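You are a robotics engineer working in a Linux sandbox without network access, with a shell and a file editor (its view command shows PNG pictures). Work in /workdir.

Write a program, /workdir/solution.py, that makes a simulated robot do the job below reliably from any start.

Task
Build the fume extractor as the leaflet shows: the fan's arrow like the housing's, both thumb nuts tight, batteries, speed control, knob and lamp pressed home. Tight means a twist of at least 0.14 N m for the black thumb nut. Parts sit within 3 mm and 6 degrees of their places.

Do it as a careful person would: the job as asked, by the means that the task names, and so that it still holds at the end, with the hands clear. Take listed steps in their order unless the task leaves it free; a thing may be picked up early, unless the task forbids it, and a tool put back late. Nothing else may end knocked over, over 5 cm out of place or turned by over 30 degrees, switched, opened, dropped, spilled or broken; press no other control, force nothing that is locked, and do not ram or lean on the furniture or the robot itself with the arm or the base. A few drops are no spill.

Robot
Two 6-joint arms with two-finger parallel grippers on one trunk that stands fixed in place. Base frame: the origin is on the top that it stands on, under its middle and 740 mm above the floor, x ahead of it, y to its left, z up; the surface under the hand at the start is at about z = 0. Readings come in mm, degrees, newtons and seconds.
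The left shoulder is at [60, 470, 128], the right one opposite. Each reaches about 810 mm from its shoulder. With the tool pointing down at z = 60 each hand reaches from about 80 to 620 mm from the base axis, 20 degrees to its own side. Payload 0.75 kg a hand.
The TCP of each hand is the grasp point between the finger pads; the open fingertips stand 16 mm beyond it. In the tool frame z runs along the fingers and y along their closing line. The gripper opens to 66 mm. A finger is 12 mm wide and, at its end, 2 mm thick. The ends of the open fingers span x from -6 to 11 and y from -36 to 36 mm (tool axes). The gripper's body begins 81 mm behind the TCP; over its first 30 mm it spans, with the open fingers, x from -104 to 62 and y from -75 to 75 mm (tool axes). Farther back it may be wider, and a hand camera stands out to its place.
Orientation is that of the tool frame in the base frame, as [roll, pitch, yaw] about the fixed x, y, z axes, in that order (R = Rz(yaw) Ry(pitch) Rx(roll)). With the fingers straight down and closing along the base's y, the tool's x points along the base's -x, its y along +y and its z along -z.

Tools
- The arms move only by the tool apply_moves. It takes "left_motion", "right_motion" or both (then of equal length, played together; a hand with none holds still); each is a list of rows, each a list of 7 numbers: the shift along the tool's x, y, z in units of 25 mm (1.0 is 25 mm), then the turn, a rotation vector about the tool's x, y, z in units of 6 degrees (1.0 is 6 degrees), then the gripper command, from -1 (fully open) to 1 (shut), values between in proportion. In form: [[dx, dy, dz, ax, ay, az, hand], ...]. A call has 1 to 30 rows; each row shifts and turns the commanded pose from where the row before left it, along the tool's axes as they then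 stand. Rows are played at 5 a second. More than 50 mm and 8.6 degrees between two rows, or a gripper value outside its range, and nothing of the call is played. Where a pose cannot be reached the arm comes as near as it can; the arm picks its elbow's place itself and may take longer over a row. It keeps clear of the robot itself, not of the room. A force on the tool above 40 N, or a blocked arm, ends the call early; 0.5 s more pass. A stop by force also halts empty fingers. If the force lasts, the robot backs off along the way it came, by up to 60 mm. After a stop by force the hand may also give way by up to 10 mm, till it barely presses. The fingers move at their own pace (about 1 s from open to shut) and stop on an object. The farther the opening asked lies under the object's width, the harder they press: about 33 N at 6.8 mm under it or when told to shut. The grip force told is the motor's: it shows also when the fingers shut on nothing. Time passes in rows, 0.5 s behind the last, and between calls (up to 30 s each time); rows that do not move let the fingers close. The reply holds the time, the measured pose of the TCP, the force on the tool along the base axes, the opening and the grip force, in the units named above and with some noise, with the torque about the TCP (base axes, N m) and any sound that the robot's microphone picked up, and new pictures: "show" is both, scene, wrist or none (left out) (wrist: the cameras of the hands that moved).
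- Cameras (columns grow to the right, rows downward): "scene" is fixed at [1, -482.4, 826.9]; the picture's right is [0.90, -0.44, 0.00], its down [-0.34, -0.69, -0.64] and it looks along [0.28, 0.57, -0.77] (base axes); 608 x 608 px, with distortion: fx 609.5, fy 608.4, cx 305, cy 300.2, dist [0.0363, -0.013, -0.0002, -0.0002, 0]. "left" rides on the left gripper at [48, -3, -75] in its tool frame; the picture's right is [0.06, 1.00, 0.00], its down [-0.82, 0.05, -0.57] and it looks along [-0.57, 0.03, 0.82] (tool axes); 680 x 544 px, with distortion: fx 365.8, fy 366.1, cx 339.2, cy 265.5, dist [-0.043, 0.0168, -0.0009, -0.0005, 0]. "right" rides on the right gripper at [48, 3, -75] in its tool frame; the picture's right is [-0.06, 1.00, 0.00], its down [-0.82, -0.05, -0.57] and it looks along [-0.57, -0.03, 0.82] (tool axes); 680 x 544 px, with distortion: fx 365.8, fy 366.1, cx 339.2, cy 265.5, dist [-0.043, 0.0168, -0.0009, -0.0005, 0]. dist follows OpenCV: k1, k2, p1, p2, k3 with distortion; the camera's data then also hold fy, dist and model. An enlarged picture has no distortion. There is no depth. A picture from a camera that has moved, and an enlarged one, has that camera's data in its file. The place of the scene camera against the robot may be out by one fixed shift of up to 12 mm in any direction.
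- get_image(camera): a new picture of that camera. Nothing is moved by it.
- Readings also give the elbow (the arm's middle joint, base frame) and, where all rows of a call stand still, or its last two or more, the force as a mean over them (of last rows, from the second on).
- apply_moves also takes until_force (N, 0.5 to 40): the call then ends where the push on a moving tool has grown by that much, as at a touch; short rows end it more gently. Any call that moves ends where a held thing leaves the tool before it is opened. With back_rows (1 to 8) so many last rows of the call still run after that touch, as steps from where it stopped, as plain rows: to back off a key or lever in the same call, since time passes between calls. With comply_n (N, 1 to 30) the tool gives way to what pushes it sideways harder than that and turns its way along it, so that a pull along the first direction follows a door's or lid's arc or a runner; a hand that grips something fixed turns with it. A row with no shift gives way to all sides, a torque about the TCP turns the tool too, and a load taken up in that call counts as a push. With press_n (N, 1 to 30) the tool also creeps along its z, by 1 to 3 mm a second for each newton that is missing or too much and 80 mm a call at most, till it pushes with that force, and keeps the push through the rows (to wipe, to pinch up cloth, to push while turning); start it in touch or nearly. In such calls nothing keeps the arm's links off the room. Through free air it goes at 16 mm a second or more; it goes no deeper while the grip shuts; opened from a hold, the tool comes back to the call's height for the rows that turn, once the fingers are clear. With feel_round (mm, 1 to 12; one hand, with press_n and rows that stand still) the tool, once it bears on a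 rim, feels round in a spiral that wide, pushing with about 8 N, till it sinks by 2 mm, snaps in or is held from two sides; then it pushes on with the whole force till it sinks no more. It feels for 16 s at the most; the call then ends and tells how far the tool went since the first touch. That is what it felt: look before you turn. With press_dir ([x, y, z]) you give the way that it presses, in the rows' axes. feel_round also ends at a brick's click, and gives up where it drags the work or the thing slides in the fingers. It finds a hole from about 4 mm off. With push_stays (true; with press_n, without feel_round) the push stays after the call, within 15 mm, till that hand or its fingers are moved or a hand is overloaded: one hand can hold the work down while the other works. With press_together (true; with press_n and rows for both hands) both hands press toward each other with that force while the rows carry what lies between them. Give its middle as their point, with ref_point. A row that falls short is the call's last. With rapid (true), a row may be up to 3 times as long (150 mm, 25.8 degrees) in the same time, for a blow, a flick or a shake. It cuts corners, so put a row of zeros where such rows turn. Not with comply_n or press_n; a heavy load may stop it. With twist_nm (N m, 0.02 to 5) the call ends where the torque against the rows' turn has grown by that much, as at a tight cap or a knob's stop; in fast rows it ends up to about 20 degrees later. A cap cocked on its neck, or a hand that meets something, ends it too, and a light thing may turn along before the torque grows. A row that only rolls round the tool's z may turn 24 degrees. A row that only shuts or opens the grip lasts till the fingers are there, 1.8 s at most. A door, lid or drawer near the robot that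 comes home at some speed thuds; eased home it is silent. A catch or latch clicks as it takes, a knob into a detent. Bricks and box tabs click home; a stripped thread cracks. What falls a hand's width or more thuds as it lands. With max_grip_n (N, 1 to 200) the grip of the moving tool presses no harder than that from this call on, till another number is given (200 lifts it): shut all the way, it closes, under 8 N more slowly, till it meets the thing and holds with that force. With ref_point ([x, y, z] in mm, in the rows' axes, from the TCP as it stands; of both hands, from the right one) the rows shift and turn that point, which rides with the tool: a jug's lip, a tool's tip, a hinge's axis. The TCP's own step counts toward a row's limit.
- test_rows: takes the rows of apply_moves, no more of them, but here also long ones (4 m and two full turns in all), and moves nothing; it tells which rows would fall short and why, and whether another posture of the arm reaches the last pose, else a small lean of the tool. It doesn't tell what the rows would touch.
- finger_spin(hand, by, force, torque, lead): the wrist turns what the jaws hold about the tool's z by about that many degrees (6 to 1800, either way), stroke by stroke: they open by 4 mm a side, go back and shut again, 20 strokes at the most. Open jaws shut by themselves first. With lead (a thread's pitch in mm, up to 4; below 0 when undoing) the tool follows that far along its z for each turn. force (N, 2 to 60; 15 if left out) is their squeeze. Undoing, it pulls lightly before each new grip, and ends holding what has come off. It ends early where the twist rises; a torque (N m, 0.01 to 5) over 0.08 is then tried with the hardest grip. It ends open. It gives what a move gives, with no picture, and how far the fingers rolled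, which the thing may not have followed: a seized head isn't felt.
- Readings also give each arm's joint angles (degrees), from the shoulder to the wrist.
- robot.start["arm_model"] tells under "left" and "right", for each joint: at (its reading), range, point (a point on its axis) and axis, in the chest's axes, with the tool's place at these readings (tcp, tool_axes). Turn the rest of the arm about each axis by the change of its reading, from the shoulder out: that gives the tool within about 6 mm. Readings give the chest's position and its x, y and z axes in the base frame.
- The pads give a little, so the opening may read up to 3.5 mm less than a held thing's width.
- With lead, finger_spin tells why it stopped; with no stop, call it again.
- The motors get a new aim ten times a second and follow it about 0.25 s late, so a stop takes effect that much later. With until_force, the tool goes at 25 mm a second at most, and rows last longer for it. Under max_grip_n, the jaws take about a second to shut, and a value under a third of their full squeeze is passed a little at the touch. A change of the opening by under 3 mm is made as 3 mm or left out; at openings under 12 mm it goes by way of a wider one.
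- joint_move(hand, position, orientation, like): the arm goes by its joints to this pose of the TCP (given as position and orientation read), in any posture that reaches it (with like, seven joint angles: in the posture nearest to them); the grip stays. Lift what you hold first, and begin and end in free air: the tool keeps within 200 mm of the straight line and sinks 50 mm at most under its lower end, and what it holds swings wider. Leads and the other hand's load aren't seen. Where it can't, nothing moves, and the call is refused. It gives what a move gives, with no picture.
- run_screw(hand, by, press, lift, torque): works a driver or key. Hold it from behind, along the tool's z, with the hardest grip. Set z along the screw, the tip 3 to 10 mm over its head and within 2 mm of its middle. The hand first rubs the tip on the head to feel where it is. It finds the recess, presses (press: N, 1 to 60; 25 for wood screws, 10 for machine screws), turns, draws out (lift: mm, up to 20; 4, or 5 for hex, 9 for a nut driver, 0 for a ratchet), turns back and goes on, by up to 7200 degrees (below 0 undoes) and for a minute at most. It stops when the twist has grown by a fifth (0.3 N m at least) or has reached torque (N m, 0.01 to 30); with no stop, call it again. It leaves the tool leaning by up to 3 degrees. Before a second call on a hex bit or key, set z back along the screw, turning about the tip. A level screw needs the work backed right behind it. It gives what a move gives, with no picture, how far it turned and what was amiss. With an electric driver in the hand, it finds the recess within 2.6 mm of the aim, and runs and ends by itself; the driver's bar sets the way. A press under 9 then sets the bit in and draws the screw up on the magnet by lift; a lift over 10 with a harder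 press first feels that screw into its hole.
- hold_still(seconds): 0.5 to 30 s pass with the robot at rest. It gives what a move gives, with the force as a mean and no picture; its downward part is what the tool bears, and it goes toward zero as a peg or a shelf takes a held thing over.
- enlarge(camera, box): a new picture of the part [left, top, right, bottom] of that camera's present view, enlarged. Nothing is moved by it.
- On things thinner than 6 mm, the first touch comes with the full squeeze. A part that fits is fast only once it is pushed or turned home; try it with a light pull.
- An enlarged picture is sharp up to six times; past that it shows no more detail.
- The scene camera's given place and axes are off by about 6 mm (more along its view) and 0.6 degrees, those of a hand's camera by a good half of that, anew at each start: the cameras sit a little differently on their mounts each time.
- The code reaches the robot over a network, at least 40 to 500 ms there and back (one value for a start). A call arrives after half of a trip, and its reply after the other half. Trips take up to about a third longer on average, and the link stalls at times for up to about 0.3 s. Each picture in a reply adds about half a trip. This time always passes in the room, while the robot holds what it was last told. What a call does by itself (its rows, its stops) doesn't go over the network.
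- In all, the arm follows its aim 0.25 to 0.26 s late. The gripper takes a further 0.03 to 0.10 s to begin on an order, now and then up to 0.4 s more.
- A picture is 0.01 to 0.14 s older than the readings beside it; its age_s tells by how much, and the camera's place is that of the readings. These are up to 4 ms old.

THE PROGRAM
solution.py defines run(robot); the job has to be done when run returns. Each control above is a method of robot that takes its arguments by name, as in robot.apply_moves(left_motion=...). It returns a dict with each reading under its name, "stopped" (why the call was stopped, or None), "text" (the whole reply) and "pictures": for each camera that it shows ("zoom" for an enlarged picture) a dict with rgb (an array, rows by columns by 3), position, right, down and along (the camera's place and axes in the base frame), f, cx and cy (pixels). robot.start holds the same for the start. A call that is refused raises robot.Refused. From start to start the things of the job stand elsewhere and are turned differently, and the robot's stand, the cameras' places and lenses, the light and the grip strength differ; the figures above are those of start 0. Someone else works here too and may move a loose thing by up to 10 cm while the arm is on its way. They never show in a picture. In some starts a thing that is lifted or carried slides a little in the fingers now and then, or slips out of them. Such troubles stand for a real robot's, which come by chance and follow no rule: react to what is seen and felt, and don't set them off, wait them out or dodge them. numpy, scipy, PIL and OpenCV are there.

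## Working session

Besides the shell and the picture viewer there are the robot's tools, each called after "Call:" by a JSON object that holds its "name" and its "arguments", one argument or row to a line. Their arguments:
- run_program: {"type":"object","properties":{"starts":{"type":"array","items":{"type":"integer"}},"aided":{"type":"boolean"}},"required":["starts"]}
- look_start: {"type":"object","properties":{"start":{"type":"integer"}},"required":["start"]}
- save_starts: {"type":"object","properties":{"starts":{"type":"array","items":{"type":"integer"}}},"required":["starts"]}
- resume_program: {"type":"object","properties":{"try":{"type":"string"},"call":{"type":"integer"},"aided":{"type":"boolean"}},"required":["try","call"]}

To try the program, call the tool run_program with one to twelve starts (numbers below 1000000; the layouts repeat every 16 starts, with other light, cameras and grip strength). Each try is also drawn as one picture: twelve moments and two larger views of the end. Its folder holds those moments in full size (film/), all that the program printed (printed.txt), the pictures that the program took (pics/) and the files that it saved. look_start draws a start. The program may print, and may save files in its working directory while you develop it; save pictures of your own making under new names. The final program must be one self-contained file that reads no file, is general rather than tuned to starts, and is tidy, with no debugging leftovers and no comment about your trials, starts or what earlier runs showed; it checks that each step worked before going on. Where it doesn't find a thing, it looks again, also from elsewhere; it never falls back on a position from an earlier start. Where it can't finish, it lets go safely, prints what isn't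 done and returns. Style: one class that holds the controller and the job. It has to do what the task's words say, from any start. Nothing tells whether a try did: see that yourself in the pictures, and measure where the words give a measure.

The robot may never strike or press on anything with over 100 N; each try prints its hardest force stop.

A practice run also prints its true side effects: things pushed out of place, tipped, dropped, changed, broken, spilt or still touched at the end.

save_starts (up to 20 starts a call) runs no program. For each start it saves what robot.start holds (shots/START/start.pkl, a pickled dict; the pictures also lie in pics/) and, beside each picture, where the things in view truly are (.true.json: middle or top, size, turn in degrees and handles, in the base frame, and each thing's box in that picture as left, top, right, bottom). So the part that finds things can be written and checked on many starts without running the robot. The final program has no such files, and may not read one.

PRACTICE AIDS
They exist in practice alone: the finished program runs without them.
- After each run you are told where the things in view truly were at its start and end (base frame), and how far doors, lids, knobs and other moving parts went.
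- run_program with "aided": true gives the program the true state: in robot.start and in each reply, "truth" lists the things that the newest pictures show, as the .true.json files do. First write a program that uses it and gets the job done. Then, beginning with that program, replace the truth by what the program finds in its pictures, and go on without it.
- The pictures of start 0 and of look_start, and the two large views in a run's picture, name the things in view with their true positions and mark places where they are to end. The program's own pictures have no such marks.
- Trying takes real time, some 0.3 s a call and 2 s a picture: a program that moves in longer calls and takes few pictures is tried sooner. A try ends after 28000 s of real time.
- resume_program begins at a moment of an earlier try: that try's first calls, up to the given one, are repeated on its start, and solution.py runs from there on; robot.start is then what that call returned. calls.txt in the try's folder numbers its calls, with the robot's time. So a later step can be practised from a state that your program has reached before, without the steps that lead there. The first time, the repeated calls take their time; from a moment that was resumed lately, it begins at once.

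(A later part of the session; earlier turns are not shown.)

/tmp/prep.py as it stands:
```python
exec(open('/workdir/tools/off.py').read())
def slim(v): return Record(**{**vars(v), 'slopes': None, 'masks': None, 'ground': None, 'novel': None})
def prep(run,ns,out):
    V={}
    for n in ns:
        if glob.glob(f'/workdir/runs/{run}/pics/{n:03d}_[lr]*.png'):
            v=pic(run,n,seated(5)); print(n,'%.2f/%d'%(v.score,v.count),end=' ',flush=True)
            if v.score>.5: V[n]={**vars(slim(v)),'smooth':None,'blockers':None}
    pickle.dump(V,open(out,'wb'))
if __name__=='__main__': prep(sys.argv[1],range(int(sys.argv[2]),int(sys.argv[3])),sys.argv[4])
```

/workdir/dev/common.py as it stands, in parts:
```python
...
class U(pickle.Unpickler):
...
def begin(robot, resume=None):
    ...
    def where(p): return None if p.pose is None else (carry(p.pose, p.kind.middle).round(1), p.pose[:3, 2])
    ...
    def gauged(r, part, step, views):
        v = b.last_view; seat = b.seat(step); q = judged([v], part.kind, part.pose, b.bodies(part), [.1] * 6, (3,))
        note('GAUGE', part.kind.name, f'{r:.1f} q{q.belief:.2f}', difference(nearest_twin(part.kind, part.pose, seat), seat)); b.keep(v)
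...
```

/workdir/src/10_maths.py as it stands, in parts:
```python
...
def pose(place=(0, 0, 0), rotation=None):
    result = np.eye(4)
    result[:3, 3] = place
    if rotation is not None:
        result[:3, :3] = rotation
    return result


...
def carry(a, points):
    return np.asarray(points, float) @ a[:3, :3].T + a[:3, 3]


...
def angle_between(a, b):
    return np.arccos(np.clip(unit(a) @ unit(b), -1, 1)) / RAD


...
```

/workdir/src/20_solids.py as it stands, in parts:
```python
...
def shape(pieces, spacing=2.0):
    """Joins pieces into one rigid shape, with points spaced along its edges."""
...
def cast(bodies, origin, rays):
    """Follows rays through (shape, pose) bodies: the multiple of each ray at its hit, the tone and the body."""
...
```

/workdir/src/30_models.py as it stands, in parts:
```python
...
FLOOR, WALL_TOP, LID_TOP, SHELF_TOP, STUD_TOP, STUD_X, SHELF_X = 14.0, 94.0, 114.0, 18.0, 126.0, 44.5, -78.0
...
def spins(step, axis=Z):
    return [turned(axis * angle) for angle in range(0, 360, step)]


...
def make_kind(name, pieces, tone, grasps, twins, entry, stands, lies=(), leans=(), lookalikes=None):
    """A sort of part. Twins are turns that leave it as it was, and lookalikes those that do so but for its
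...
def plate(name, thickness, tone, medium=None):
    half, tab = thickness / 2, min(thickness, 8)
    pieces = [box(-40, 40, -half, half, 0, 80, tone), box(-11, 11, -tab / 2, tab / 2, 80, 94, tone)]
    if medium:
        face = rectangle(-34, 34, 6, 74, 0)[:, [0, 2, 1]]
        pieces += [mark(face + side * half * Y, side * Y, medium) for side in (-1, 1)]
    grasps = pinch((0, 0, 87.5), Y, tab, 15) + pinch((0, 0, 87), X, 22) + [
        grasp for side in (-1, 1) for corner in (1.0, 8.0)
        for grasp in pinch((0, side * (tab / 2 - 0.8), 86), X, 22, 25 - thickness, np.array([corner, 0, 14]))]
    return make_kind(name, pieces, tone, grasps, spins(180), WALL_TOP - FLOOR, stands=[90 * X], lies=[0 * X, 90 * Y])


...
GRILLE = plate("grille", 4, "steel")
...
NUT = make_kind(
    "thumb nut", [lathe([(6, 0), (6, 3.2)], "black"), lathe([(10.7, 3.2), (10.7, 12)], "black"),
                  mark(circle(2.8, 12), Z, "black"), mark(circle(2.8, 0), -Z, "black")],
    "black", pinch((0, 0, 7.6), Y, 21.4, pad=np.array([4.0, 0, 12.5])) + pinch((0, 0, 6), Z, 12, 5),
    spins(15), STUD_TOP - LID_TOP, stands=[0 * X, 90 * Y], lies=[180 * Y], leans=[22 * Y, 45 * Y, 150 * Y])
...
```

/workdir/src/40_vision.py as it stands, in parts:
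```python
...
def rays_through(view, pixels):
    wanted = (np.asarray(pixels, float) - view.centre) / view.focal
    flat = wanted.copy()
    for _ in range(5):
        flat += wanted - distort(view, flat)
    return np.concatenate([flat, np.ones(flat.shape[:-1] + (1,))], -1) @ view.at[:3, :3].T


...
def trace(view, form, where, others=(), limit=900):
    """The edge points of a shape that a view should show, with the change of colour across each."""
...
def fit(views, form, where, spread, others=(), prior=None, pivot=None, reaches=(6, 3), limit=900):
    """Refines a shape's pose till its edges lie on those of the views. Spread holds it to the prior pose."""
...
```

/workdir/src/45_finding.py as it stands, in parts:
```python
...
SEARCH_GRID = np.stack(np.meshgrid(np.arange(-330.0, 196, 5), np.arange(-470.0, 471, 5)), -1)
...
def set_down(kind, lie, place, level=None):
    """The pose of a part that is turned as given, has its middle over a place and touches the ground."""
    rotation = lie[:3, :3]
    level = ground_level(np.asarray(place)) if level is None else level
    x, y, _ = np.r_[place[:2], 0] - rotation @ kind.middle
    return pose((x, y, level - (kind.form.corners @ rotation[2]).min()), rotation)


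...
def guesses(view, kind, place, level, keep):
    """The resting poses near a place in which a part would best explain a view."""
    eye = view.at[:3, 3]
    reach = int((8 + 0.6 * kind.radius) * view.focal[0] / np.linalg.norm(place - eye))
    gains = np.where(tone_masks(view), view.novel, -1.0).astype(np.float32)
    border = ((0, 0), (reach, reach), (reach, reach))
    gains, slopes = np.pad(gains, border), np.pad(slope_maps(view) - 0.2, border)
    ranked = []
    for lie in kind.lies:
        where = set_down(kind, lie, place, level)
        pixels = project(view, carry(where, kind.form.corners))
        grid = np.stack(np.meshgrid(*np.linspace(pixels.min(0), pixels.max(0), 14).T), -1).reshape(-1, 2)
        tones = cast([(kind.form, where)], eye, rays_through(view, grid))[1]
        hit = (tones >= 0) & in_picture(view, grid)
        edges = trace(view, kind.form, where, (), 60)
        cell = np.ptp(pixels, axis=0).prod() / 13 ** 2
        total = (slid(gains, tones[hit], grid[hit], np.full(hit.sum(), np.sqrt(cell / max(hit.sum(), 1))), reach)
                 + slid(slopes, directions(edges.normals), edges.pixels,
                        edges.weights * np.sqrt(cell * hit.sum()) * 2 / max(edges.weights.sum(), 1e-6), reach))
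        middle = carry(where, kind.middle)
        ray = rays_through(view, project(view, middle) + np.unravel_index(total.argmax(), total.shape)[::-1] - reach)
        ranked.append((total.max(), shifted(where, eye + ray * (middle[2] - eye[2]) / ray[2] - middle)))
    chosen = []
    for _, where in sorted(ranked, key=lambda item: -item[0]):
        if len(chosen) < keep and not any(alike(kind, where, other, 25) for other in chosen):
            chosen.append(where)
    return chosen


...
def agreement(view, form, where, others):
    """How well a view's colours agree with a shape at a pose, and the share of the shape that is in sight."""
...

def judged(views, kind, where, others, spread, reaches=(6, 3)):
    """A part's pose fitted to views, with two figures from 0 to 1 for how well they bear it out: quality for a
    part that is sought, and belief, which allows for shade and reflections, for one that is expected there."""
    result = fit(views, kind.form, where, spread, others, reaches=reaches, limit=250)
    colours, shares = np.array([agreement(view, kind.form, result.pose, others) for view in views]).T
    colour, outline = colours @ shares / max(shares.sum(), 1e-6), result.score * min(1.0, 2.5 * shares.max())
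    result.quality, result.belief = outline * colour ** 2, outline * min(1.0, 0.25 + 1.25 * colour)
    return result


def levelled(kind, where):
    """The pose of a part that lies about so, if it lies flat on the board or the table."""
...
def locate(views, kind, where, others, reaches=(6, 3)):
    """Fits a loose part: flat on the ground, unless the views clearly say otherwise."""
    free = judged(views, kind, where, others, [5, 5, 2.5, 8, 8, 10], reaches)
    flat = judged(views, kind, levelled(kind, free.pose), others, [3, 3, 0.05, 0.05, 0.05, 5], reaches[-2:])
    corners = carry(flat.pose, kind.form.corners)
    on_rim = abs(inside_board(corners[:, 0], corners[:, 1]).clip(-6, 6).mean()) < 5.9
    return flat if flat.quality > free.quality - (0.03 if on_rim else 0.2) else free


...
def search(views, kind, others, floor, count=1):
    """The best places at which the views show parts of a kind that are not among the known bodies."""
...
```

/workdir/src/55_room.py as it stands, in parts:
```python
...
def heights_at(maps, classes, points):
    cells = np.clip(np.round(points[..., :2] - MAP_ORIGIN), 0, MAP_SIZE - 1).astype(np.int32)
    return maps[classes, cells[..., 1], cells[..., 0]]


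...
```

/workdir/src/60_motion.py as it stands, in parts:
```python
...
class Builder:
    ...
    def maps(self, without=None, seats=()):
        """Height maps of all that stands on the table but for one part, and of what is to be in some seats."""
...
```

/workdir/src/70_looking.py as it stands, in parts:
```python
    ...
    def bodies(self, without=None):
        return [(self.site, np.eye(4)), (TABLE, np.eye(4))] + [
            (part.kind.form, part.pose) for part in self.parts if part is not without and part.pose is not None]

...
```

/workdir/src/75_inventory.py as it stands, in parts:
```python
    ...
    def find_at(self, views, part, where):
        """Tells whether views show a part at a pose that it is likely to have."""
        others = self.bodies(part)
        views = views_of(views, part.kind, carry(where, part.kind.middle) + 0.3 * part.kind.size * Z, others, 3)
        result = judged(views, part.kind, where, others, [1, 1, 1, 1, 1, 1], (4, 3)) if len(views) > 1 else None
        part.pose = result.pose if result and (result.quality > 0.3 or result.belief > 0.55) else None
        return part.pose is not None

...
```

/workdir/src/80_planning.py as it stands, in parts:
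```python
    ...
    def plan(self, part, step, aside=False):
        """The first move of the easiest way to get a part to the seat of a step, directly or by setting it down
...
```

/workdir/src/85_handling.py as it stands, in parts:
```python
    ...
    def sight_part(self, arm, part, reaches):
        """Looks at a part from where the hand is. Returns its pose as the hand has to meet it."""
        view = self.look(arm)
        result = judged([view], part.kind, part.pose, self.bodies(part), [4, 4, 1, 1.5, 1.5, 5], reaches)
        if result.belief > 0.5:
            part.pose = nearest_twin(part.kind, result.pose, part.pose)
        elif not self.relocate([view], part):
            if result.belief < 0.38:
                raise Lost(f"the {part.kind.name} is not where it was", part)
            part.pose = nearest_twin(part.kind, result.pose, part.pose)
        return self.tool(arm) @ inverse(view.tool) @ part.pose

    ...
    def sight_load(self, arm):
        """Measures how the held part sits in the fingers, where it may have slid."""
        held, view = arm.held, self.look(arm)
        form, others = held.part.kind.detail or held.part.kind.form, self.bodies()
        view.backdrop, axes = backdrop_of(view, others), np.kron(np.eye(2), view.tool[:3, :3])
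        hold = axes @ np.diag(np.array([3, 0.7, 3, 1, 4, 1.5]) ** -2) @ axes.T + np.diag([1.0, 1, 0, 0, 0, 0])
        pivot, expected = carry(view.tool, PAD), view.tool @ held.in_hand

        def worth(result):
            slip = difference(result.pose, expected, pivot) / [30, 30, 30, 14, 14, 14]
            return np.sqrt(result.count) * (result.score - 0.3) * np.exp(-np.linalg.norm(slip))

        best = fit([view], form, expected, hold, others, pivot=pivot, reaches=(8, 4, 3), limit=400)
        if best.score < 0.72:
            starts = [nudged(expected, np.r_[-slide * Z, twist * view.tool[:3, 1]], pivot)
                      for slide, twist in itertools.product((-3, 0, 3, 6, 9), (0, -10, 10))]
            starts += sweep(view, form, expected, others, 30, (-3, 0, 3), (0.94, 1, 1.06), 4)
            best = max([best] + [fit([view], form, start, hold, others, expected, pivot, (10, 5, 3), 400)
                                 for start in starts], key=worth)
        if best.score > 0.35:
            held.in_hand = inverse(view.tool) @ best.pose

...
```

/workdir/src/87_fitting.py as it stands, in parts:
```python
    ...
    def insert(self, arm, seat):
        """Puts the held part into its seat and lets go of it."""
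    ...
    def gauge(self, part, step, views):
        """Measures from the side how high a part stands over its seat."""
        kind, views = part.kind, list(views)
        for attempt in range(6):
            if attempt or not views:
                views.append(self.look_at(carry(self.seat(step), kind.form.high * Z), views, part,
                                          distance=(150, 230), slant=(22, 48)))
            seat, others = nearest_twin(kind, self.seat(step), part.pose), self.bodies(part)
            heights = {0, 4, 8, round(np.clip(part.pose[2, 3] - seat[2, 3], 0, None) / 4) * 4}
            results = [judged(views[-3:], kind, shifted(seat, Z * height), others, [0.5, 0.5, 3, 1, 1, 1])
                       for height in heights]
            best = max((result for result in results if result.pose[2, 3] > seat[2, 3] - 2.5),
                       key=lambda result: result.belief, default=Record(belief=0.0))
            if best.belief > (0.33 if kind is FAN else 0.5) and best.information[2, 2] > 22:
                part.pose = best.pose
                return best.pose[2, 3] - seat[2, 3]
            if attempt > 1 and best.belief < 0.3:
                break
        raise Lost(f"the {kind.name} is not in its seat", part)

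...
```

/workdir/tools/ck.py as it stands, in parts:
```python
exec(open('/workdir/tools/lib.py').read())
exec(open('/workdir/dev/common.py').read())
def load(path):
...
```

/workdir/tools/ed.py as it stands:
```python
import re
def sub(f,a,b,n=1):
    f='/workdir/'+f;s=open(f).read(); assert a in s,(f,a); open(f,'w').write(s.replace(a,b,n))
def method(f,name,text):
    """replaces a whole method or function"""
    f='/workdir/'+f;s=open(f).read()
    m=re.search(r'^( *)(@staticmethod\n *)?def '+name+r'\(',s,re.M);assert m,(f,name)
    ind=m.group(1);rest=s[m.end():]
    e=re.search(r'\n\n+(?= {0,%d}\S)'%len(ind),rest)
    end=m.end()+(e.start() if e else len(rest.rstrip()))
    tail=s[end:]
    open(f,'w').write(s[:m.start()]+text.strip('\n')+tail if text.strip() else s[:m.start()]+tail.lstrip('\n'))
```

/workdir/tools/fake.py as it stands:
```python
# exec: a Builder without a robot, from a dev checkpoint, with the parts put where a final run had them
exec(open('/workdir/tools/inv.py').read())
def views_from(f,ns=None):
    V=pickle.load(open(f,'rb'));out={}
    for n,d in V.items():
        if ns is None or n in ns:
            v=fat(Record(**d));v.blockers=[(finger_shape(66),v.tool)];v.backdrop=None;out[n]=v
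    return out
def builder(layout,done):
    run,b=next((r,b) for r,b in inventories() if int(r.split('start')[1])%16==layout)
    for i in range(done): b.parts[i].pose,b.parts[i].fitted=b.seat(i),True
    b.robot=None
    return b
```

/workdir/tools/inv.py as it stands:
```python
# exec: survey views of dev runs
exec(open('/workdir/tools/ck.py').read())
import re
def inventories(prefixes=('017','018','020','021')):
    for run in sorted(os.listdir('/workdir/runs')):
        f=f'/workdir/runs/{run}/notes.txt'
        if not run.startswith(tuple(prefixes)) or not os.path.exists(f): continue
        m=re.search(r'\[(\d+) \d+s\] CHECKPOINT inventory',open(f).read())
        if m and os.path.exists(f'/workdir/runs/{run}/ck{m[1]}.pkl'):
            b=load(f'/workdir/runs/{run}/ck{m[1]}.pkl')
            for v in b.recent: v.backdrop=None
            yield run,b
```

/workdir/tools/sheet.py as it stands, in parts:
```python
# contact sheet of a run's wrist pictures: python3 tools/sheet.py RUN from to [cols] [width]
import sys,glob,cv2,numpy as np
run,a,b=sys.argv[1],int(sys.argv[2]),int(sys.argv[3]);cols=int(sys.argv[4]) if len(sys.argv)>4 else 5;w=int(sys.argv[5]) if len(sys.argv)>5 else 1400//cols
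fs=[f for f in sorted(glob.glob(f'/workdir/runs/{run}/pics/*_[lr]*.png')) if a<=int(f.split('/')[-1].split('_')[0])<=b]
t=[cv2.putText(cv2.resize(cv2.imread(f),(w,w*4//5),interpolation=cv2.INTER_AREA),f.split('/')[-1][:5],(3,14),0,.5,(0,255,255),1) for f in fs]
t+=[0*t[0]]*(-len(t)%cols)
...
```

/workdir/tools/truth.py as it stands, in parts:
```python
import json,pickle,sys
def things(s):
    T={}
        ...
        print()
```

```bash
cd /workdir && python3 - <<'EOF'
import sys;sys.path.insert(0,'/workdir/tools')
from ed import sub
sub('tools/fake.py',"    b.robot=None\n","    b.robot=None\n    for a in b.arms: a.setbacks=[]\n")
EOF
cat > /tmp/t2.py <<'EOF'
exec(open('/workdir/tools/fake.py').read())
FINE=Record(**{**vars(GRILLE),'form':GRILLE.detail})
for f,layout,ns in (('/tmp/v76.pkl',12,[348,350,352]),('/tmp/v76.pkl',12,None),('/tmp/v71.pkl',7,[502,504,506]),('/tmp/v71.pkl',7,[520,522,525])):
  b=builder(layout,5);part=b.parts[5];part.pose=None;V=views_from(f,ns);views=list(V.values())
  tops = heights_at(b.maps(), 3 * (part.kind.radius > 50), SEARCH_GRID)
  floors = [b.ground, np.where(tops > b.ground + 4, tops, np.nan)]
  for kind in (GRILLE,FINE):
    t=time.time();print(f,ns,kind is FINE)
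    for r in sorted([r for floor in floors for r in search(views,kind,b.bodies(part),floor)],key=lambda r:-r.quality)[:3]:
            part.pose=r.pose;m=b.plan(part,5) if r.quality>.3 else None;part.pose=None
            print('  q%.2f b%.2f s%.2f'%(r.quality,r.belief,r.score),carry(r.pose,GRILLE.middle),'y',r.pose[:3,1],'z',r.pose[:3,2],m and round(m.cost))
    print('  -',round(time.time()-t))
EOF
python3 /tmp/t2.py
```

```text
/tmp/v76.pkl [348, 350, 352] False
  q0.47 b0.93 s0.93 [-50.71 310.89  27.74] y [-0.  0.  1.] z [ 0.05 -1.    0.  ] 72
  q0.29 b0.60 s0.60 [-47.11 312.71  10.  ] y [0. 0. 1.] z [-0.05  1.   -0.  ] None
  q0.26 b0.48 s0.48 [201.99  50.66   2.  ] y [ 0. -0.  1.] z [-0.59 -0.81 -0.  ] None
  - 6
/tmp/v76.pkl [348, 350, 352] True
  q0.84 b0.90 s0.90 [-50.67 310.8   27.49] y [-0.  0.  1.] z [ 0.05 -1.    0.  ] 73
  q0.84 b0.90 s0.90 [-50.66 310.78  27.35] y [-0.01  0.    1.  ] z [ 0.05 -1.    0.  ] 74
  - 7
/tmp/v76.pkl None False
  q0.37 b0.86 s0.86 [-50.72 310.81  27.86] y [-0.   -0.01  1.  ] z [ 0.05 -1.   -0.01] 73
  q0.34 b0.34 s0.34 [196.68 166.5   47.  ] y [-0.85 -0.53 -0.  ] z [-0. -0.  1.] 10
  q0.21 b0.40 s0.40 [167.21 151.26  47.  ] y [-1. -0. -0.] z [-0.  0.  1.] None
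  - 19
/tmp/v76.pkl None True
  q0.73 b0.86 s0.86 [-50.68 310.83  27.89] y [-0. -0.  1.] z [ 0.05 -1.   -0.  ] 73
  q0.44 b0.44 s0.44 [174.74 150.78  47.  ] y [-1.   -0.04 -0.  ] z [-0. -0.  1.] 9
  q0.29 b0.37 s0.37 [169.16  34.08  47.  ] y [-0.97  0.23 -0.  ] z [-0.  0.  1.] None
  - 12
/tmp/v71.pkl [502, 504, 506] False
  q0.49 b0.50 s0.50 [168.72 158.45  40.  ] y [-1.  0.  0.] z [ 0.  1. -0.] None
  q0.37 b0.47 s0.47 [ 85.64 121.36  48.  ] y [0.85 0.53 0.  ] z [ 0.53 -0.85  0.  ] None
  q0.36 b0.49 s0.49 [ 46.06 404.51   2.36] y [-0.1  -0.05  0.99] z [-0.   -1.   -0.05] None
  - 7
/tmp/v71.pkl [502, 504, 506] True
  q0.42 b0.43 s0.43 [168.85 164.25  40.  ] y [ 1.   -0.01  0.  ] z [-0.01 -1.   -0.  ] None
  q0.37 b0.50 s0.50 [ 43.24 383.36   0.33] y [ 0.06 -0.05  1.  ] z [-0.04 -1.   -0.05] None
  q0.25 b0.33 s0.33 [ 68.01 126.89  48.  ] y [ 0.97 -0.24  0.  ] z [-0.24 -0.97  0.  ] None
  - 6
/tmp/v71.pkl [520, 522, 525] False
  q0.60 b0.81 s0.81 [ 43.2  405.98  14.47] y [0.01 0.29 0.96] z [-0.01 -0.96  0.29] 63
  q0.34 b0.51 s0.51 [ 51.01 405.47   2.01] y [ 0. -0.  1.] z [ 1.   -0.01 -0.  ] None
  q0.14 b0.30 s0.30 [ 80.58 198.33  48.  ] y [ 0.96 -0.26  0.  ] z [-0.26 -0.96  0.  ] None
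  - 6
/tmp/v71.pkl [520, 522, 525] True
  q0.59 b0.82 s0.82 [ 43.2  406.02  14.53] y [0.01 0.29 0.96] z [-0.01 -0.96  0.29] 63
  q0.50 b0.59 s0.59 [ 42.82 407.17  12.56] y [0.01 0.23 0.97] z [-0.02 -0.97  0.23] 69
  - 4
```

```bash
cd /workdir && python3 - <<'EOF'
import sys;sys.path.insert(0,'/workdir/tools')
from ed import sub
f='src/30_models.py'
sub(f,"""    its seat at which it first meets its guides. Detail is a finer shape to check its pose with.\"\"\"""","""    its seat at which it first meets its guides. Detail is a finer shape, for when its face is in sight.\"\"\"""")
sub(f,"detail=detail and shape(detail, 1.5)","detail=shape(detail or pieces, 1.5)")
sub(f,"""    return make_kind(name, pieces, tone, grasps, spins(180), WALL_TOP - FLOOR, stands=[90 * X], lies=[0 * X, 90 * Y],
                     detail=bars and bars + pieces[1:])""","""    return make_kind(name, pieces, tone, grasps, spins(180), WALL_TOP - FLOOR, stands=[90 * X],
                     lies=[] if bars else [0 * X, 90 * Y], leans=[72 * X, 108 * X], detail=bars and bars + pieces[1:])""")
f='src/45_finding.py'
sub(f,"tones = cast([(kind.form, where)], eye, rays_through(view, grid))[1]","tones = cast([(kind.detail, where)], eye, rays_through(view, grid))[1]")
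sub(f,"edges = trace(view, kind.form, where, (), 60)","edges = trace(view, kind.detail, where, (), 60)")
sub(f,"def judged(views, kind, where,","def judged(views, form, where,")
sub(f,"result = fit(views, kind.form, where, spread, others, reaches=reaches, limit=250)","result = fit(views, form, where, spread, others, reaches=reaches, limit=250)")
sub(f,"agreement(view, kind.form, result.pose, others)","agreement(view, form, result.pose, others)")
sub(f,"free = judged(views, kind, where,","free = judged(views, kind.detail, where,")
sub(f,"flat = judged(views, kind, levelled(","flat = judged(views, kind.detail, levelled(")
sub('src/75_inventory.py',"judged(views, part.kind, where","judged(views, part.kind.form, where")
sub('src/85_handling.py',"judged([view], part.kind, part.pose","judged([view], part.kind.form, part.pose")
sub('src/85_handling.py',"held.part.kind.detail or held.part.kind.form","held.part.kind.detail")
sub('src/87_fitting.py',"judged(views[-3:], kind, shifted","judged(views[-3:], kind.form, shifted")
sub('dev/common.py',"judged([v], part.kind, part.pose","judged([v], part.kind.form, part.pose")
EOF
grep -n "judged(" src/*.py | wc -l; sed -i 's/for kind in (GRILLE,FINE):/for kind in (GRILLE,):/' /tmp/t2.py; python3 /tmp/t2.py; python3 /tmp/prep.py 023_start66 595 660 /tmp/v66.pkl
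```

```text
6
/tmp/v76.pkl [348, 350, 352] False
  q0.84 b0.90 s0.90 [-50.66 310.79  27.45] y [-0.  0.  1.] z [ 0.05 -1.    0.  ] 74
  q0.84 b0.90 s0.90 [-50.67 310.8   27.49] y [-0.  0.  1.] z [ 0.05 -1.    0.  ] 73
  - 7
/tmp/v76.pkl None False
  q0.73 b0.86 s0.86 [-50.68 310.83  27.89] y [-0. -0.  1.] z [ 0.05 -1.   -0.  ] 73
  q0.73 b0.85 s0.85 [-50.69 310.83  27.88] y [-0. -0.  1.] z [ 0.05 -1.   -0.  ] 73
  - 12
/tmp/v71.pkl [502, 504, 506] False
  q0.49 b0.64 s0.64 [ 44.64 406.44  15.36] y [0.01 0.26 0.97] z [-0.04 -0.96  0.26] 63
  q0.24 b0.37 s0.37 [ 43.72 414.53   2.  ] y [0. 0. 1.] z [-0.03 -1.    0.  ] None
  q0.16 b0.32 s0.32 [175.4  139.93   2.  ] y [-0. -0.  1.] z [0.86 0.5  0.  ] None
  - 7
/tmp/v71.pkl [520, 522, 525] False
  q0.67 b0.74 s0.74 [ 43.36 406.26  15.4 ] y [-0.02  0.27  0.96] z [-0.01 -0.96  0.27] 65
  q0.59 b0.81 s0.81 [ 43.25 406.02  14.7 ] y [0.   0.29 0.96] z [-0.02 -0.96  0.29] 63
  - 4
598 0.64/189 600 0.67/231 603 0.75/189 605 0.67/125 614 0.50/196 621 0.77/238 625 0.51/124 627 0.64/53 636 0.40/197 638 0.34/184 647 0.41/149 651 0.45/202 653 0.63/276 655 0.55/251 659 0.68/173 
```

```bash
cd /workdir && cat > /tmp/t4.py <<'EOF'
exec(open('/workdir/tools/fake.py').read())
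from truth import things
print([(t['name'],t['centre'],t.get('tilt')) for t in things(2) if 'nut' in t['name']])
b=builder(2,8);part=b.parts[8];print([p.pose[:3,3] for p in b.parts if p.kind is NUT]);
V=views_from('/tmp/v66.pkl');o=b.bodies(part)
for ns in ([598,600],[603,605],[603],[605]):
    views=[V[n] for n in ns]
    R=search(views,NUT,o,b.ground)
    for r in R[:1]:
        m=carry(r.pose,NUT.middle);print(ns,'q%.2f'%r.quality,m,r.pose[:3,2],'slants',[round(angle_between(v.at[:3,3]-m,Z)) for v in views],[round(np.linalg.norm(v.at[:3,3]-m)) for v in views])
        for rest in NUT.rests[:3]:
            q=locate(views,NUT,set_down(NUT,rest,m),o,(12,6,3));print('   q%.2f b%.2f s%.2f n%d'%(q.quality,q.belief,q.score,q.count),carry(q.pose,NUT.middle),q.pose[:3,2])
EOF
python3 /tmp/t4.py; python3 tools/sheet.py 023_start66 560 627 6 230
```

```text
[('black thumb nut', [269.0, -186.0, 14.0], 0), ('black thumb nut', [421.0, -295.0, 14.0], 0)]
[array([ 44.23,  -0.04, 114.  ]), array([ -64.1 , -207.87,    8.05])]
[598, 600] q0.45 [60.78 32.87 18.7 ] [-0.85 -0.52  0.  ] slants [22, 13] [269, 286]
   q0.27 b0.37 s0.37 n45 [58.99 31.51 14.06] [0. 0. 1.]
   q0.26 b0.42 s0.42 n43 [62.53 28.7  18.7 ] [ 0.85  0.53 -0.  ]
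   q0.31 b0.38 s0.38 n47 [57.15 30.92 14.06] [ 0.  0. -1.]
[603, 605] q0.57 [ -63.9  -208.09   14.06] [-0. -0.  1.] slants [8, 9] [133, 112]
   q0.57 b0.66 s0.66 n81 [ -63.89 -208.06   14.06] [-0. -0.  1.]
   q0.14 b0.15 s0.15 n88 [ -64.34 -208.18   18.7 ] [ 1.   -0.08 -0.  ]
   q0.41 b0.45 s0.45 n92 [ -64.55 -207.84   14.06] [-0.  0. -1.]
[603] q0.66 [ -64.26 -208.13   14.06] [ 0. -0.  1.] slants [8] [133]
   q0.66 b0.76 s0.76 n39 [ -64.25 -208.12   14.06] [ 0. -0.  1.]
   q0.15 b0.16 s0.16 n44 [ -64.93 -208.24   18.7 ] [ 1.   -0.08  0.  ]
   q0.45 b0.50 s0.50 n46 [ -64.97 -207.97   14.06] [-0.  0. -1.]
[605] q0.63 [ -63.64 -208.06   14.06] [ 0. -0.  1.] slants [9] [112]
   q0.64 b0.73 s0.73 n41 [ -63.62 -208.06   14.06] [ 0. -0.  1.]
   q0.15 b0.17 s0.17 n44 [ -64.23 -208.17   18.7 ] [ 1.   -0.09  0.  ]
   q0.40 b0.44 s0.44 n48 [ -64.35 -207.8    14.06] [-0. -0. -1.]
8
```

View /tmp/a.png

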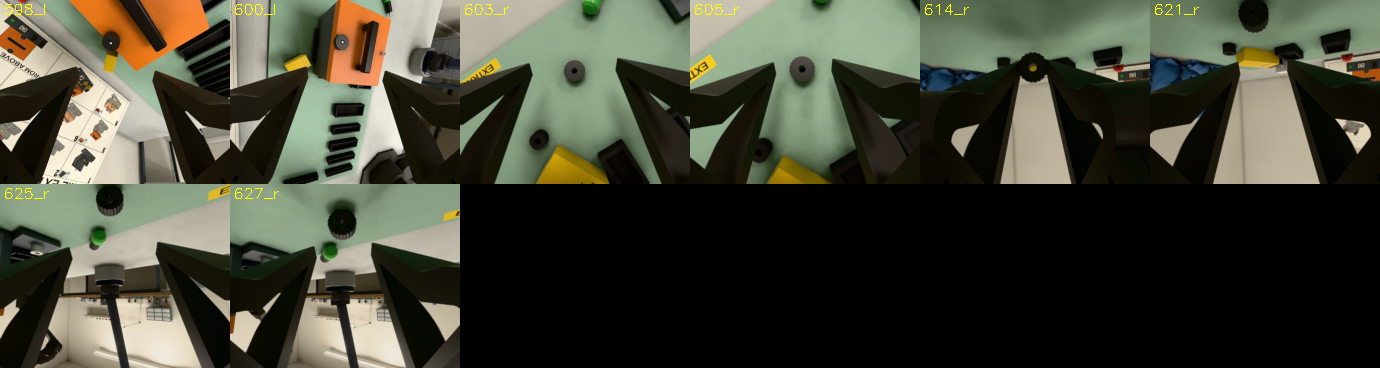

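```bash
cd /workdir && cat tools/ins.py | head -30; grep -h "jams" runs/0{17,18,20,21}_*/notes.txt runs/02[23]*/printed.txt | head; python3 tools/ins.py 020 | tail -20; cat tools/ed.py
```

```text
import sys,glob,re,collections
S=collections.defaultdict(list)
for run in sys.argv[1:]:
  for f in sorted(glob.glob(f'/workdir/runs/{run}_*/notes.txt')):
    cur=None
    for l in open(f):
        m=re.search(r'PLAN (.*) (left|right) w ([\d.]+) tilt (\d+) -> (\d+) (seat|\[)',l)
        if m: cur=[f.split('start')[1].split('/')[0],m[2][0]+m[3],f'{m[4]}>{m[5]}',0,''];S[m[1]].append(cur) if m[6]=='seat' else 0
        elif cur and 'push 2.0' in l: cur[3]+=1
        elif cur and 'TROUBLE' in l: cur[4]+='!'
        elif cur and 'PRESS DOWN' in l: cur[4]+='p'
for k,v in S.items():
    print(k,len(v),'first-go',sum(c[3]==1 and '!' not in c[4] for c in v),'pressed',sum('p' in c[4] for c in v),':',' '.join(f'[{c[0]} {c[1]} {c[2]} x{c[3]}{c[4]}]' for c in v if c[3]!=1 or '!' in c[4] or k=='speed control'))
grille: the grille jams on the way into its seat
grille: the grille jams on the way into its seat
fan 6 first-go 4 pressed 3 : [28 r25 4>4 x3p] [39 l25 7>7 x2]
fleece filter 6 first-go 6 pressed 0 : 
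pleated filter 6 first-go 6 pressed 0 : 
carbon filter 6 first-go 6 pressed 0 : 
grille 12 first-go 12 pressed 0 : 
lid 6 first-go 6 pressed 0 : 
thumb nut 13 first-go 8 pressed 0 : [28 r21.4 11>11 x1!] [28 r21.4 1>0 x1!] [30 r21.4 3>3 x2] [31 r21.4 3>3 x0!] [39 r21.4 11>11 x2]
battery 12 first-go 12 pressed 7 : 
speed control 6 first-go 5 pressed 6 : [28 r6 4>4 x1p] [29 r6 4>4 x1p] [30 r30 52>37 x1p] [31 r30 45>45 x2p] [39 l6 4>4 x1p] [40 r30 48>42 x1p]
lamp 7 first-go 5 pressed 2 : [39 r18.0 41>45 x0!] [39 r18.0 45>41 x2]
knob 7 first-go 4 pressed 3 : [28 r19.5 4>4 x3] [29 r19.5 4>4 x0!] [39 r19.5 4>4 x3]
import re
def sub(f,a,b,n=1):
    f='/workdir/'+f;s=open(f).read(); assert a in s,(f,a); open(f,'w').write(s.replace(a,b,n))
def method(f,name,text):
    """replaces a whole method or function"""
    f='/workdir/'+f;s=open(f).read()
    m=re.search(r'^( *)(@staticmethod\n *)?def '+name+r'\(',s,re.M);assert m,(f,name)
    ind=m.group(1);rest=s[m.end():]
    e=re.search(r'\n\n+(?= {0,%d}\S)'%len(ind),rest)
    end=m.end()+(e.start() if e else len(rest.rstrip()))
    tail=s[end:]
    open(f,'w').write(s[:m.start()]+text.strip('\n')+tail if text.strip() else s[:m.start()]+tail.lstrip('\n'))
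```

```bash
cd /workdir && cat src/60_motion.py
```

```text
# ---------------------------------------------------------------- the controller and the job

OPEN, MOVE_COST, SETBACK_COST, EASY, DOUBTFUL = 66.0, 40.0, 9.0, 30.0, 45.0
# A joint stops short of its aim by a sag and, in the way that it turns, by its friction; both grow with its load.
LAG = np.array([[0, -0.9, -0.45, 0, -0.04, 0], [0.31, 0.55, 0.38, 0.13, 0.1, 0.3]]).T
LAG_PER_LOAD = np.array([[0, -0.93, -0.6, -0.48, -0.28, 0], [0, 0.43, 0, 0, 0, 0]]).T
LAG_SCATTER = np.array([0.09, 0.11, 0.18, 0.1, 0.18, 0.17])
STIFFNESS = np.array([50.0, 200, 200, 55, 100, 15])
STROKE, TURNING_GRIP, TWIST, NUT_GRIP = 108.0, 26.0, 0.17, np.array([3.5, 0.0, 15.5])
PARK = np.array([0.0, -38, 118, 0, 100, 0])
WORK_AREA = np.array([(x, y, 15.0) for x in range(-300, 191, 25) for y in range(-410, 411, 25)])
UNSEEN = box(-330, 200, -420, 420, 0, 105, "black")


class Trouble(Exception):
    """A step did not go as planned."""


class Lost(Trouble):
    """A part is not where it was taken to be."""

    def __init__(self, text, part):
        super().__init__(text)
        self.part = part


class Builder:
    """Builds the fume extractor. All poses are in the site frame, as the hands' cameras measure it."""

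    def __init__(self, robot):
        self.robot, self.faults = robot, (Trouble, robot.Refused, ValueError)
        self.random = np.random.default_rng(0)
        self.arms = [self.make_arm(side, robot.start) for side in ("left", "right")]
        self.parts, self.furniture, self.heard = [], [], []
        self.housing, self.site = np.eye(4), site_shape(np.eye(4))
        self.ground, self.attempt, self.cached_maps = None, None, (None, None)
        self.take(robot.start)

    # ------------------------------------------------------------ readings

    @staticmethod
    def measured(side, reply):
        return pose(reply[side + "_position"],
                    Rotation.from_euler("xyz", reply[side + "_orientation"], degrees=True).as_matrix())

    def make_arm(self, side, start):
        base = pose(np.add(start["chest position"], start["arm_model"][side]["point"][1]))
        lens = make_view(start["pictures"][side])
        mount = inverse(self.measured(side, start)) @ lens.at
        return Record(side=side, base=base, rough_shoulder=base, shoulder=base, rough_mount=mount, mount=mount,
                      calibration=np.zeros_like(CALIBRATION_SPREAD), sightings=[], slack=np.zeros(6), way=np.zeros(6),
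                      aim=None, opening=OPEN, held=None, lag=LAG.copy(), lens=lens, setbacks=[],
                      doubt=np.tile(np.diag([0.12, 0.08]) ** 2, (6, 1, 1)))

    def take(self, reply):
        for arm in self.arms:
            arm.read = backward(inverse(arm.base) @ self.measured(arm.side, reply))
            arm.width = reply[arm.side + "_gripper_width"]
        self.heard += [line for line in reply["text"].splitlines() if line.startswith("heard")]
        return reply

    @staticmethod
    def joints(arm):
        return arm.read + reading_error(arm.calibration, arm.read, arm.way) + arm.slack

    def tool(self, arm):
        return arm.shoulder @ forward(self.joints(arm))

    @staticmethod
    def joints_for(arm, tools):
        return backward(inverse(arm.shoulder) @ tools)

    # ------------------------------------------------------------ moving

    def regain_aim(self, arm):
        """Rows count from the commanded pose; where that is not known, this sets it to where the arm is."""
        if arm.aim is None:
            arm.aim = arm.read + self.lag(arm, arm.read, 0)
            tool = arm.base @ forward(arm.aim)
            angles = Rotation.from_matrix(tool[:3, :3]).as_euler("xyz", degrees=True)
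            self.take(self.robot.joint_move(hand=arm.side, position=tool[:3, 3].tolist(), orientation=angles.tolist(),
                                            like=self.reply_angles(arm)))

    @staticmethod
    def reply_angles(arm):
        signs = [-1, 1, 1, -1, 1, -1] if arm.side == "left" else 1
        return np.insert(arm.read * signs, 2, 0).tolist()

    def send(self, arm, aims, **options):
        """Plays one row for each set of joint aims."""
        self.regain_aim(arm)
        rows = rows_between(forward(np.vstack([arm.aim, aims])), 1 - 2 * arm.opening / OPEN)
        for start in range(0, len(rows), 30):
            reply = self.take(self.robot.apply_moves(**{arm.side + "_motion": rows[start:start + 30]}, **options))
            if reply["stopped"]:
                break
        exact = not (reply["stopped"] or "press_n" in options or "out of reach" in reply["text"])
        arm.aim = aims[-1] if exact else None
        if arm.held and (arm.width < max(arm.held.width - 5, 1.5) or "left the tool" in (reply["stopped"] or "")):
            part = self.give_up_load(arm)
            raise Lost(f"the {part.kind.name} slipped out of the fingers", part)
        return reply

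    def give_up_load(self, arm):
        part = arm.held.part
        part.pose, arm.held = self.tool(arm) @ arm.held.in_hand, None
        return part

    @staticmethod
    def lag(arm, q, push):
        sag, friction = (arm.lag + LAG_PER_LOAD * loads(q)[:, None]).T
        return sag + push * np.maximum(friction, 0.06)

    def follow(self, arm, path, still=1, learn=True, press=None, **options):
        """Leads the joints along a path, with each motor's aim set ahead by its lag. Press is a wrench for the
        tool to exert at each point of the path."""
        self.regain_aim(arm)
        start = anchor = self.joints(arm)
        push, aims = np.zeros(6), []
        for i, q in enumerate(path):
            moving = np.abs(q - anchor) > 0.015
            push, anchor = np.where(moving, np.sign(q - anchor), push), np.where(moving, q, anchor)
            arm.way = np.where(push != 0, push, arm.way)
            aims.append(q - reading_error(arm.calibration, q, arm.way) - arm.slack + self.lag(arm, q, push))
            if press is not None:
                slopes = jacobian(arm.shoulder, q, carry(arm.shoulder @ forward(q), PAD))
                aims[-1] += (press[i] * np.repeat([1e-3 / RAD, 1], 3)) @ slopes / STIFFNESS / RAD
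        reply = self.send(arm, np.array(aims + aims[-1:] * still), **options)
        if learn and press is None and arm.aim is not None:
            self.learn_lag(arm, push, np.abs(path[-1] - start))
        return reply

    def learn_lag(self, arm, push, travel):
        """A Kalman filter tracks each joint's sag and friction."""
        drift = min(0.1, 0.012 + 0.002 * travel[:5].sum())
        surprise = np.clip(arm.aim - arm.read - self.lag(arm, arm.read, push), -0.5, 0.5)
        for joint in range(6):
            doubt = arm.doubt[joint] + np.diag([drift, 0.4 * drift]) ** 2
            if push[joint]:
                effect = np.array([1.0, push[joint]])
                gain = doubt @ effect / (effect @ doubt @ effect + LAG_SCATTER[joint] ** 2)
                arm.lag[joint] += gain * surprise[joint]
                doubt = doubt - np.outer(gain, effect @ doubt)
            arm.doubt[joint] = doubt
        arm.lag = np.clip(arm.lag, LAG - [0.8, 0.25], LAG + [0.8, 0.4])

    def glide(self, arm, goal, speed=20.0, start=None, **options):
        """Moves the tool along a straight line."""
        start = self.tool(arm) if start is None else start
        step = difference(goal, start)
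        path = self.joints_for(arm, np.array([nudged(start, step * share) for share in np.linspace(0, 1, 25)]))
        if leeway(path).min() < -5:
            raise Trouble("a straight move is out of reach")
        return self.follow(arm, paced(path, speed), **options)

    def settle(self, arm, goal, point=None, within=0.5, tries=5):
        """Corrects the tool's pose till a point that rides with it is within so many mm of its place. Where that
        goes slowly, the commanded pose has drifted, and is set anew."""
        point = goal[:3, 3] if point is None else point
        for attempt in range(tries + 1):
            miss = difference(self.tool(arm), goal, point)
            size = np.linalg.norm(miss * [1, 1, 0.5, 0.8, 0.8, 0.5])
            if size < within or attempt == tries:
                return size
            if attempt == 2 and size > 1.6:
                arm.aim, arm.lag[:, 0] = None, LAG[:, 0]
            self.glide(arm, goal, 10.0, still=0)

    def set_opening(self, arm, opening, **options):
        self.regain_aim(arm)
        arm.opening = float(np.clip(opening, 0, OPEN))
        return self.send(arm, arm.aim[None], **options)

    def maps(self, without=None, seats=()):
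        """Height maps of all that stands on the table but for one part, and of what is to be in some seats."""
        things = [(part.kind, part.pose) for part in self.parts if part is not without and part.pose is not None]
        things += [(kind, self.housing @ pose(place)) for kind, place in seats]
        key = [len(self.furniture), self.housing.round(1).tobytes()] + [where.round(2).tobytes() for _, where in things]
        if key != self.cached_maps[0]:
            pieces = [moved(piece, where) for kind, where in things for piece in kind.form.pieces]
            self.cached_maps = (key, height_maps([*self.site.pieces, *self.furniture, *pieces]))
        return self.cached_maps[1]

    def headroom(self, arm, path):
        """For each set of joints, how far the gripper and its load stay above the widest margin."""
        points = gripper_points(arm.held.width if arm.held else OPEN)[0]
        if arm.held:
            points = np.vstack([points, carry(arm.held.in_hand, arm.held.part.kind.form.points[::5])])
        return clearance(self.maps(), arm.shoulder @ forward(path), points, np.full(len(points), 3))

    def ways_up(self, arm, q):
        """The ways up from a set of joints that end clear of everything."""
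        return [path for path in (raised(q, by) for by in (0, 15, 30, 50, 75, 105, 140, 190, 250))
                if self.headroom(arm, path[-1:])[0] >= 0]

    def route(self, arm, start, goal):
        """A free way between two sets of joints: up as far as needed and across, by a detour if need be; and down.
        An arm that stands too close to a wall may begin by moving away from it."""
        def free(*stops):
            path = np.vstack([np.linspace(a, b, 12 + int(np.abs(a - b).max() / 2)) for a, b in zip(stops, stops[1:])])
            if leeway(path).min() < min(-4, leeway(np.array(stops)).min() - 0.5):
                return None
            clear = self.headroom(arm, path) >= 0
            return path if clear[clear[:8].argmax():].all() else None

        ups, downs = self.ways_up(arm, start) or [raised(start, 75)], self.ways_up(arm, goal)
        pairs = sorted(itertools.product(range(len(ups)), range(len(downs))), key=lambda p: sum(p) + max(p) / 9)
        middle = (start + goal) / 2
        detours = self.random.uniform([middle[0] - 35, -15, 45, -35, 65, -100],
                                      [middle[0] + 35, 30, 105, 35, 110, 100], (60, 6))
        detours = sorted(detours[(self.headroom(arm, detours) > 10) & (leeway(detours) > 0)],
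                         key=lambda q: np.linalg.norm(q - middle))
        for via in [[]] + [[q] for q in detours]:
            for i, j in pairs[::-len(pairs) // 5] if via and pairs else pairs:
                across = free(ups[i][-1], *via, downs[j][-1])
                if across is not None:
                    return np.vstack([ups[i], across]), downs[j][::-1]
        raise Trouble("there is no free way for the arm")

    def travel(self, arm, goal, speed=44.0):
        if arm.aim is not None and np.abs(arm.aim - arm.read - self.lag(arm, arm.read, 0)).max() > 2.5:
            arm.aim = None
        self.regain_aim(arm)
        start = self.joints(arm)
        if np.abs(goal - start).max() > 25:
            arm.slack = np.zeros(6)
        for path, pace in zip(self.route(arm, start, goal), (speed, 18.0)):
            if np.abs(path[-1] - path[0]).max() > 0.01 and self.follow(arm, paced(path, pace))["stopped"]:
                raise Trouble("the arm was stopped on its way")

    def parked(self, arm):
        return np.abs(self.joints(arm) - PARK)[:3].max() < 8

    def use(self, arm):
        """Makes room for an arm by parking the other one."""
        for other in self.arms:
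            if other is not arm and not self.parked(other):
                self.travel(other, PARK)
        return arm
```

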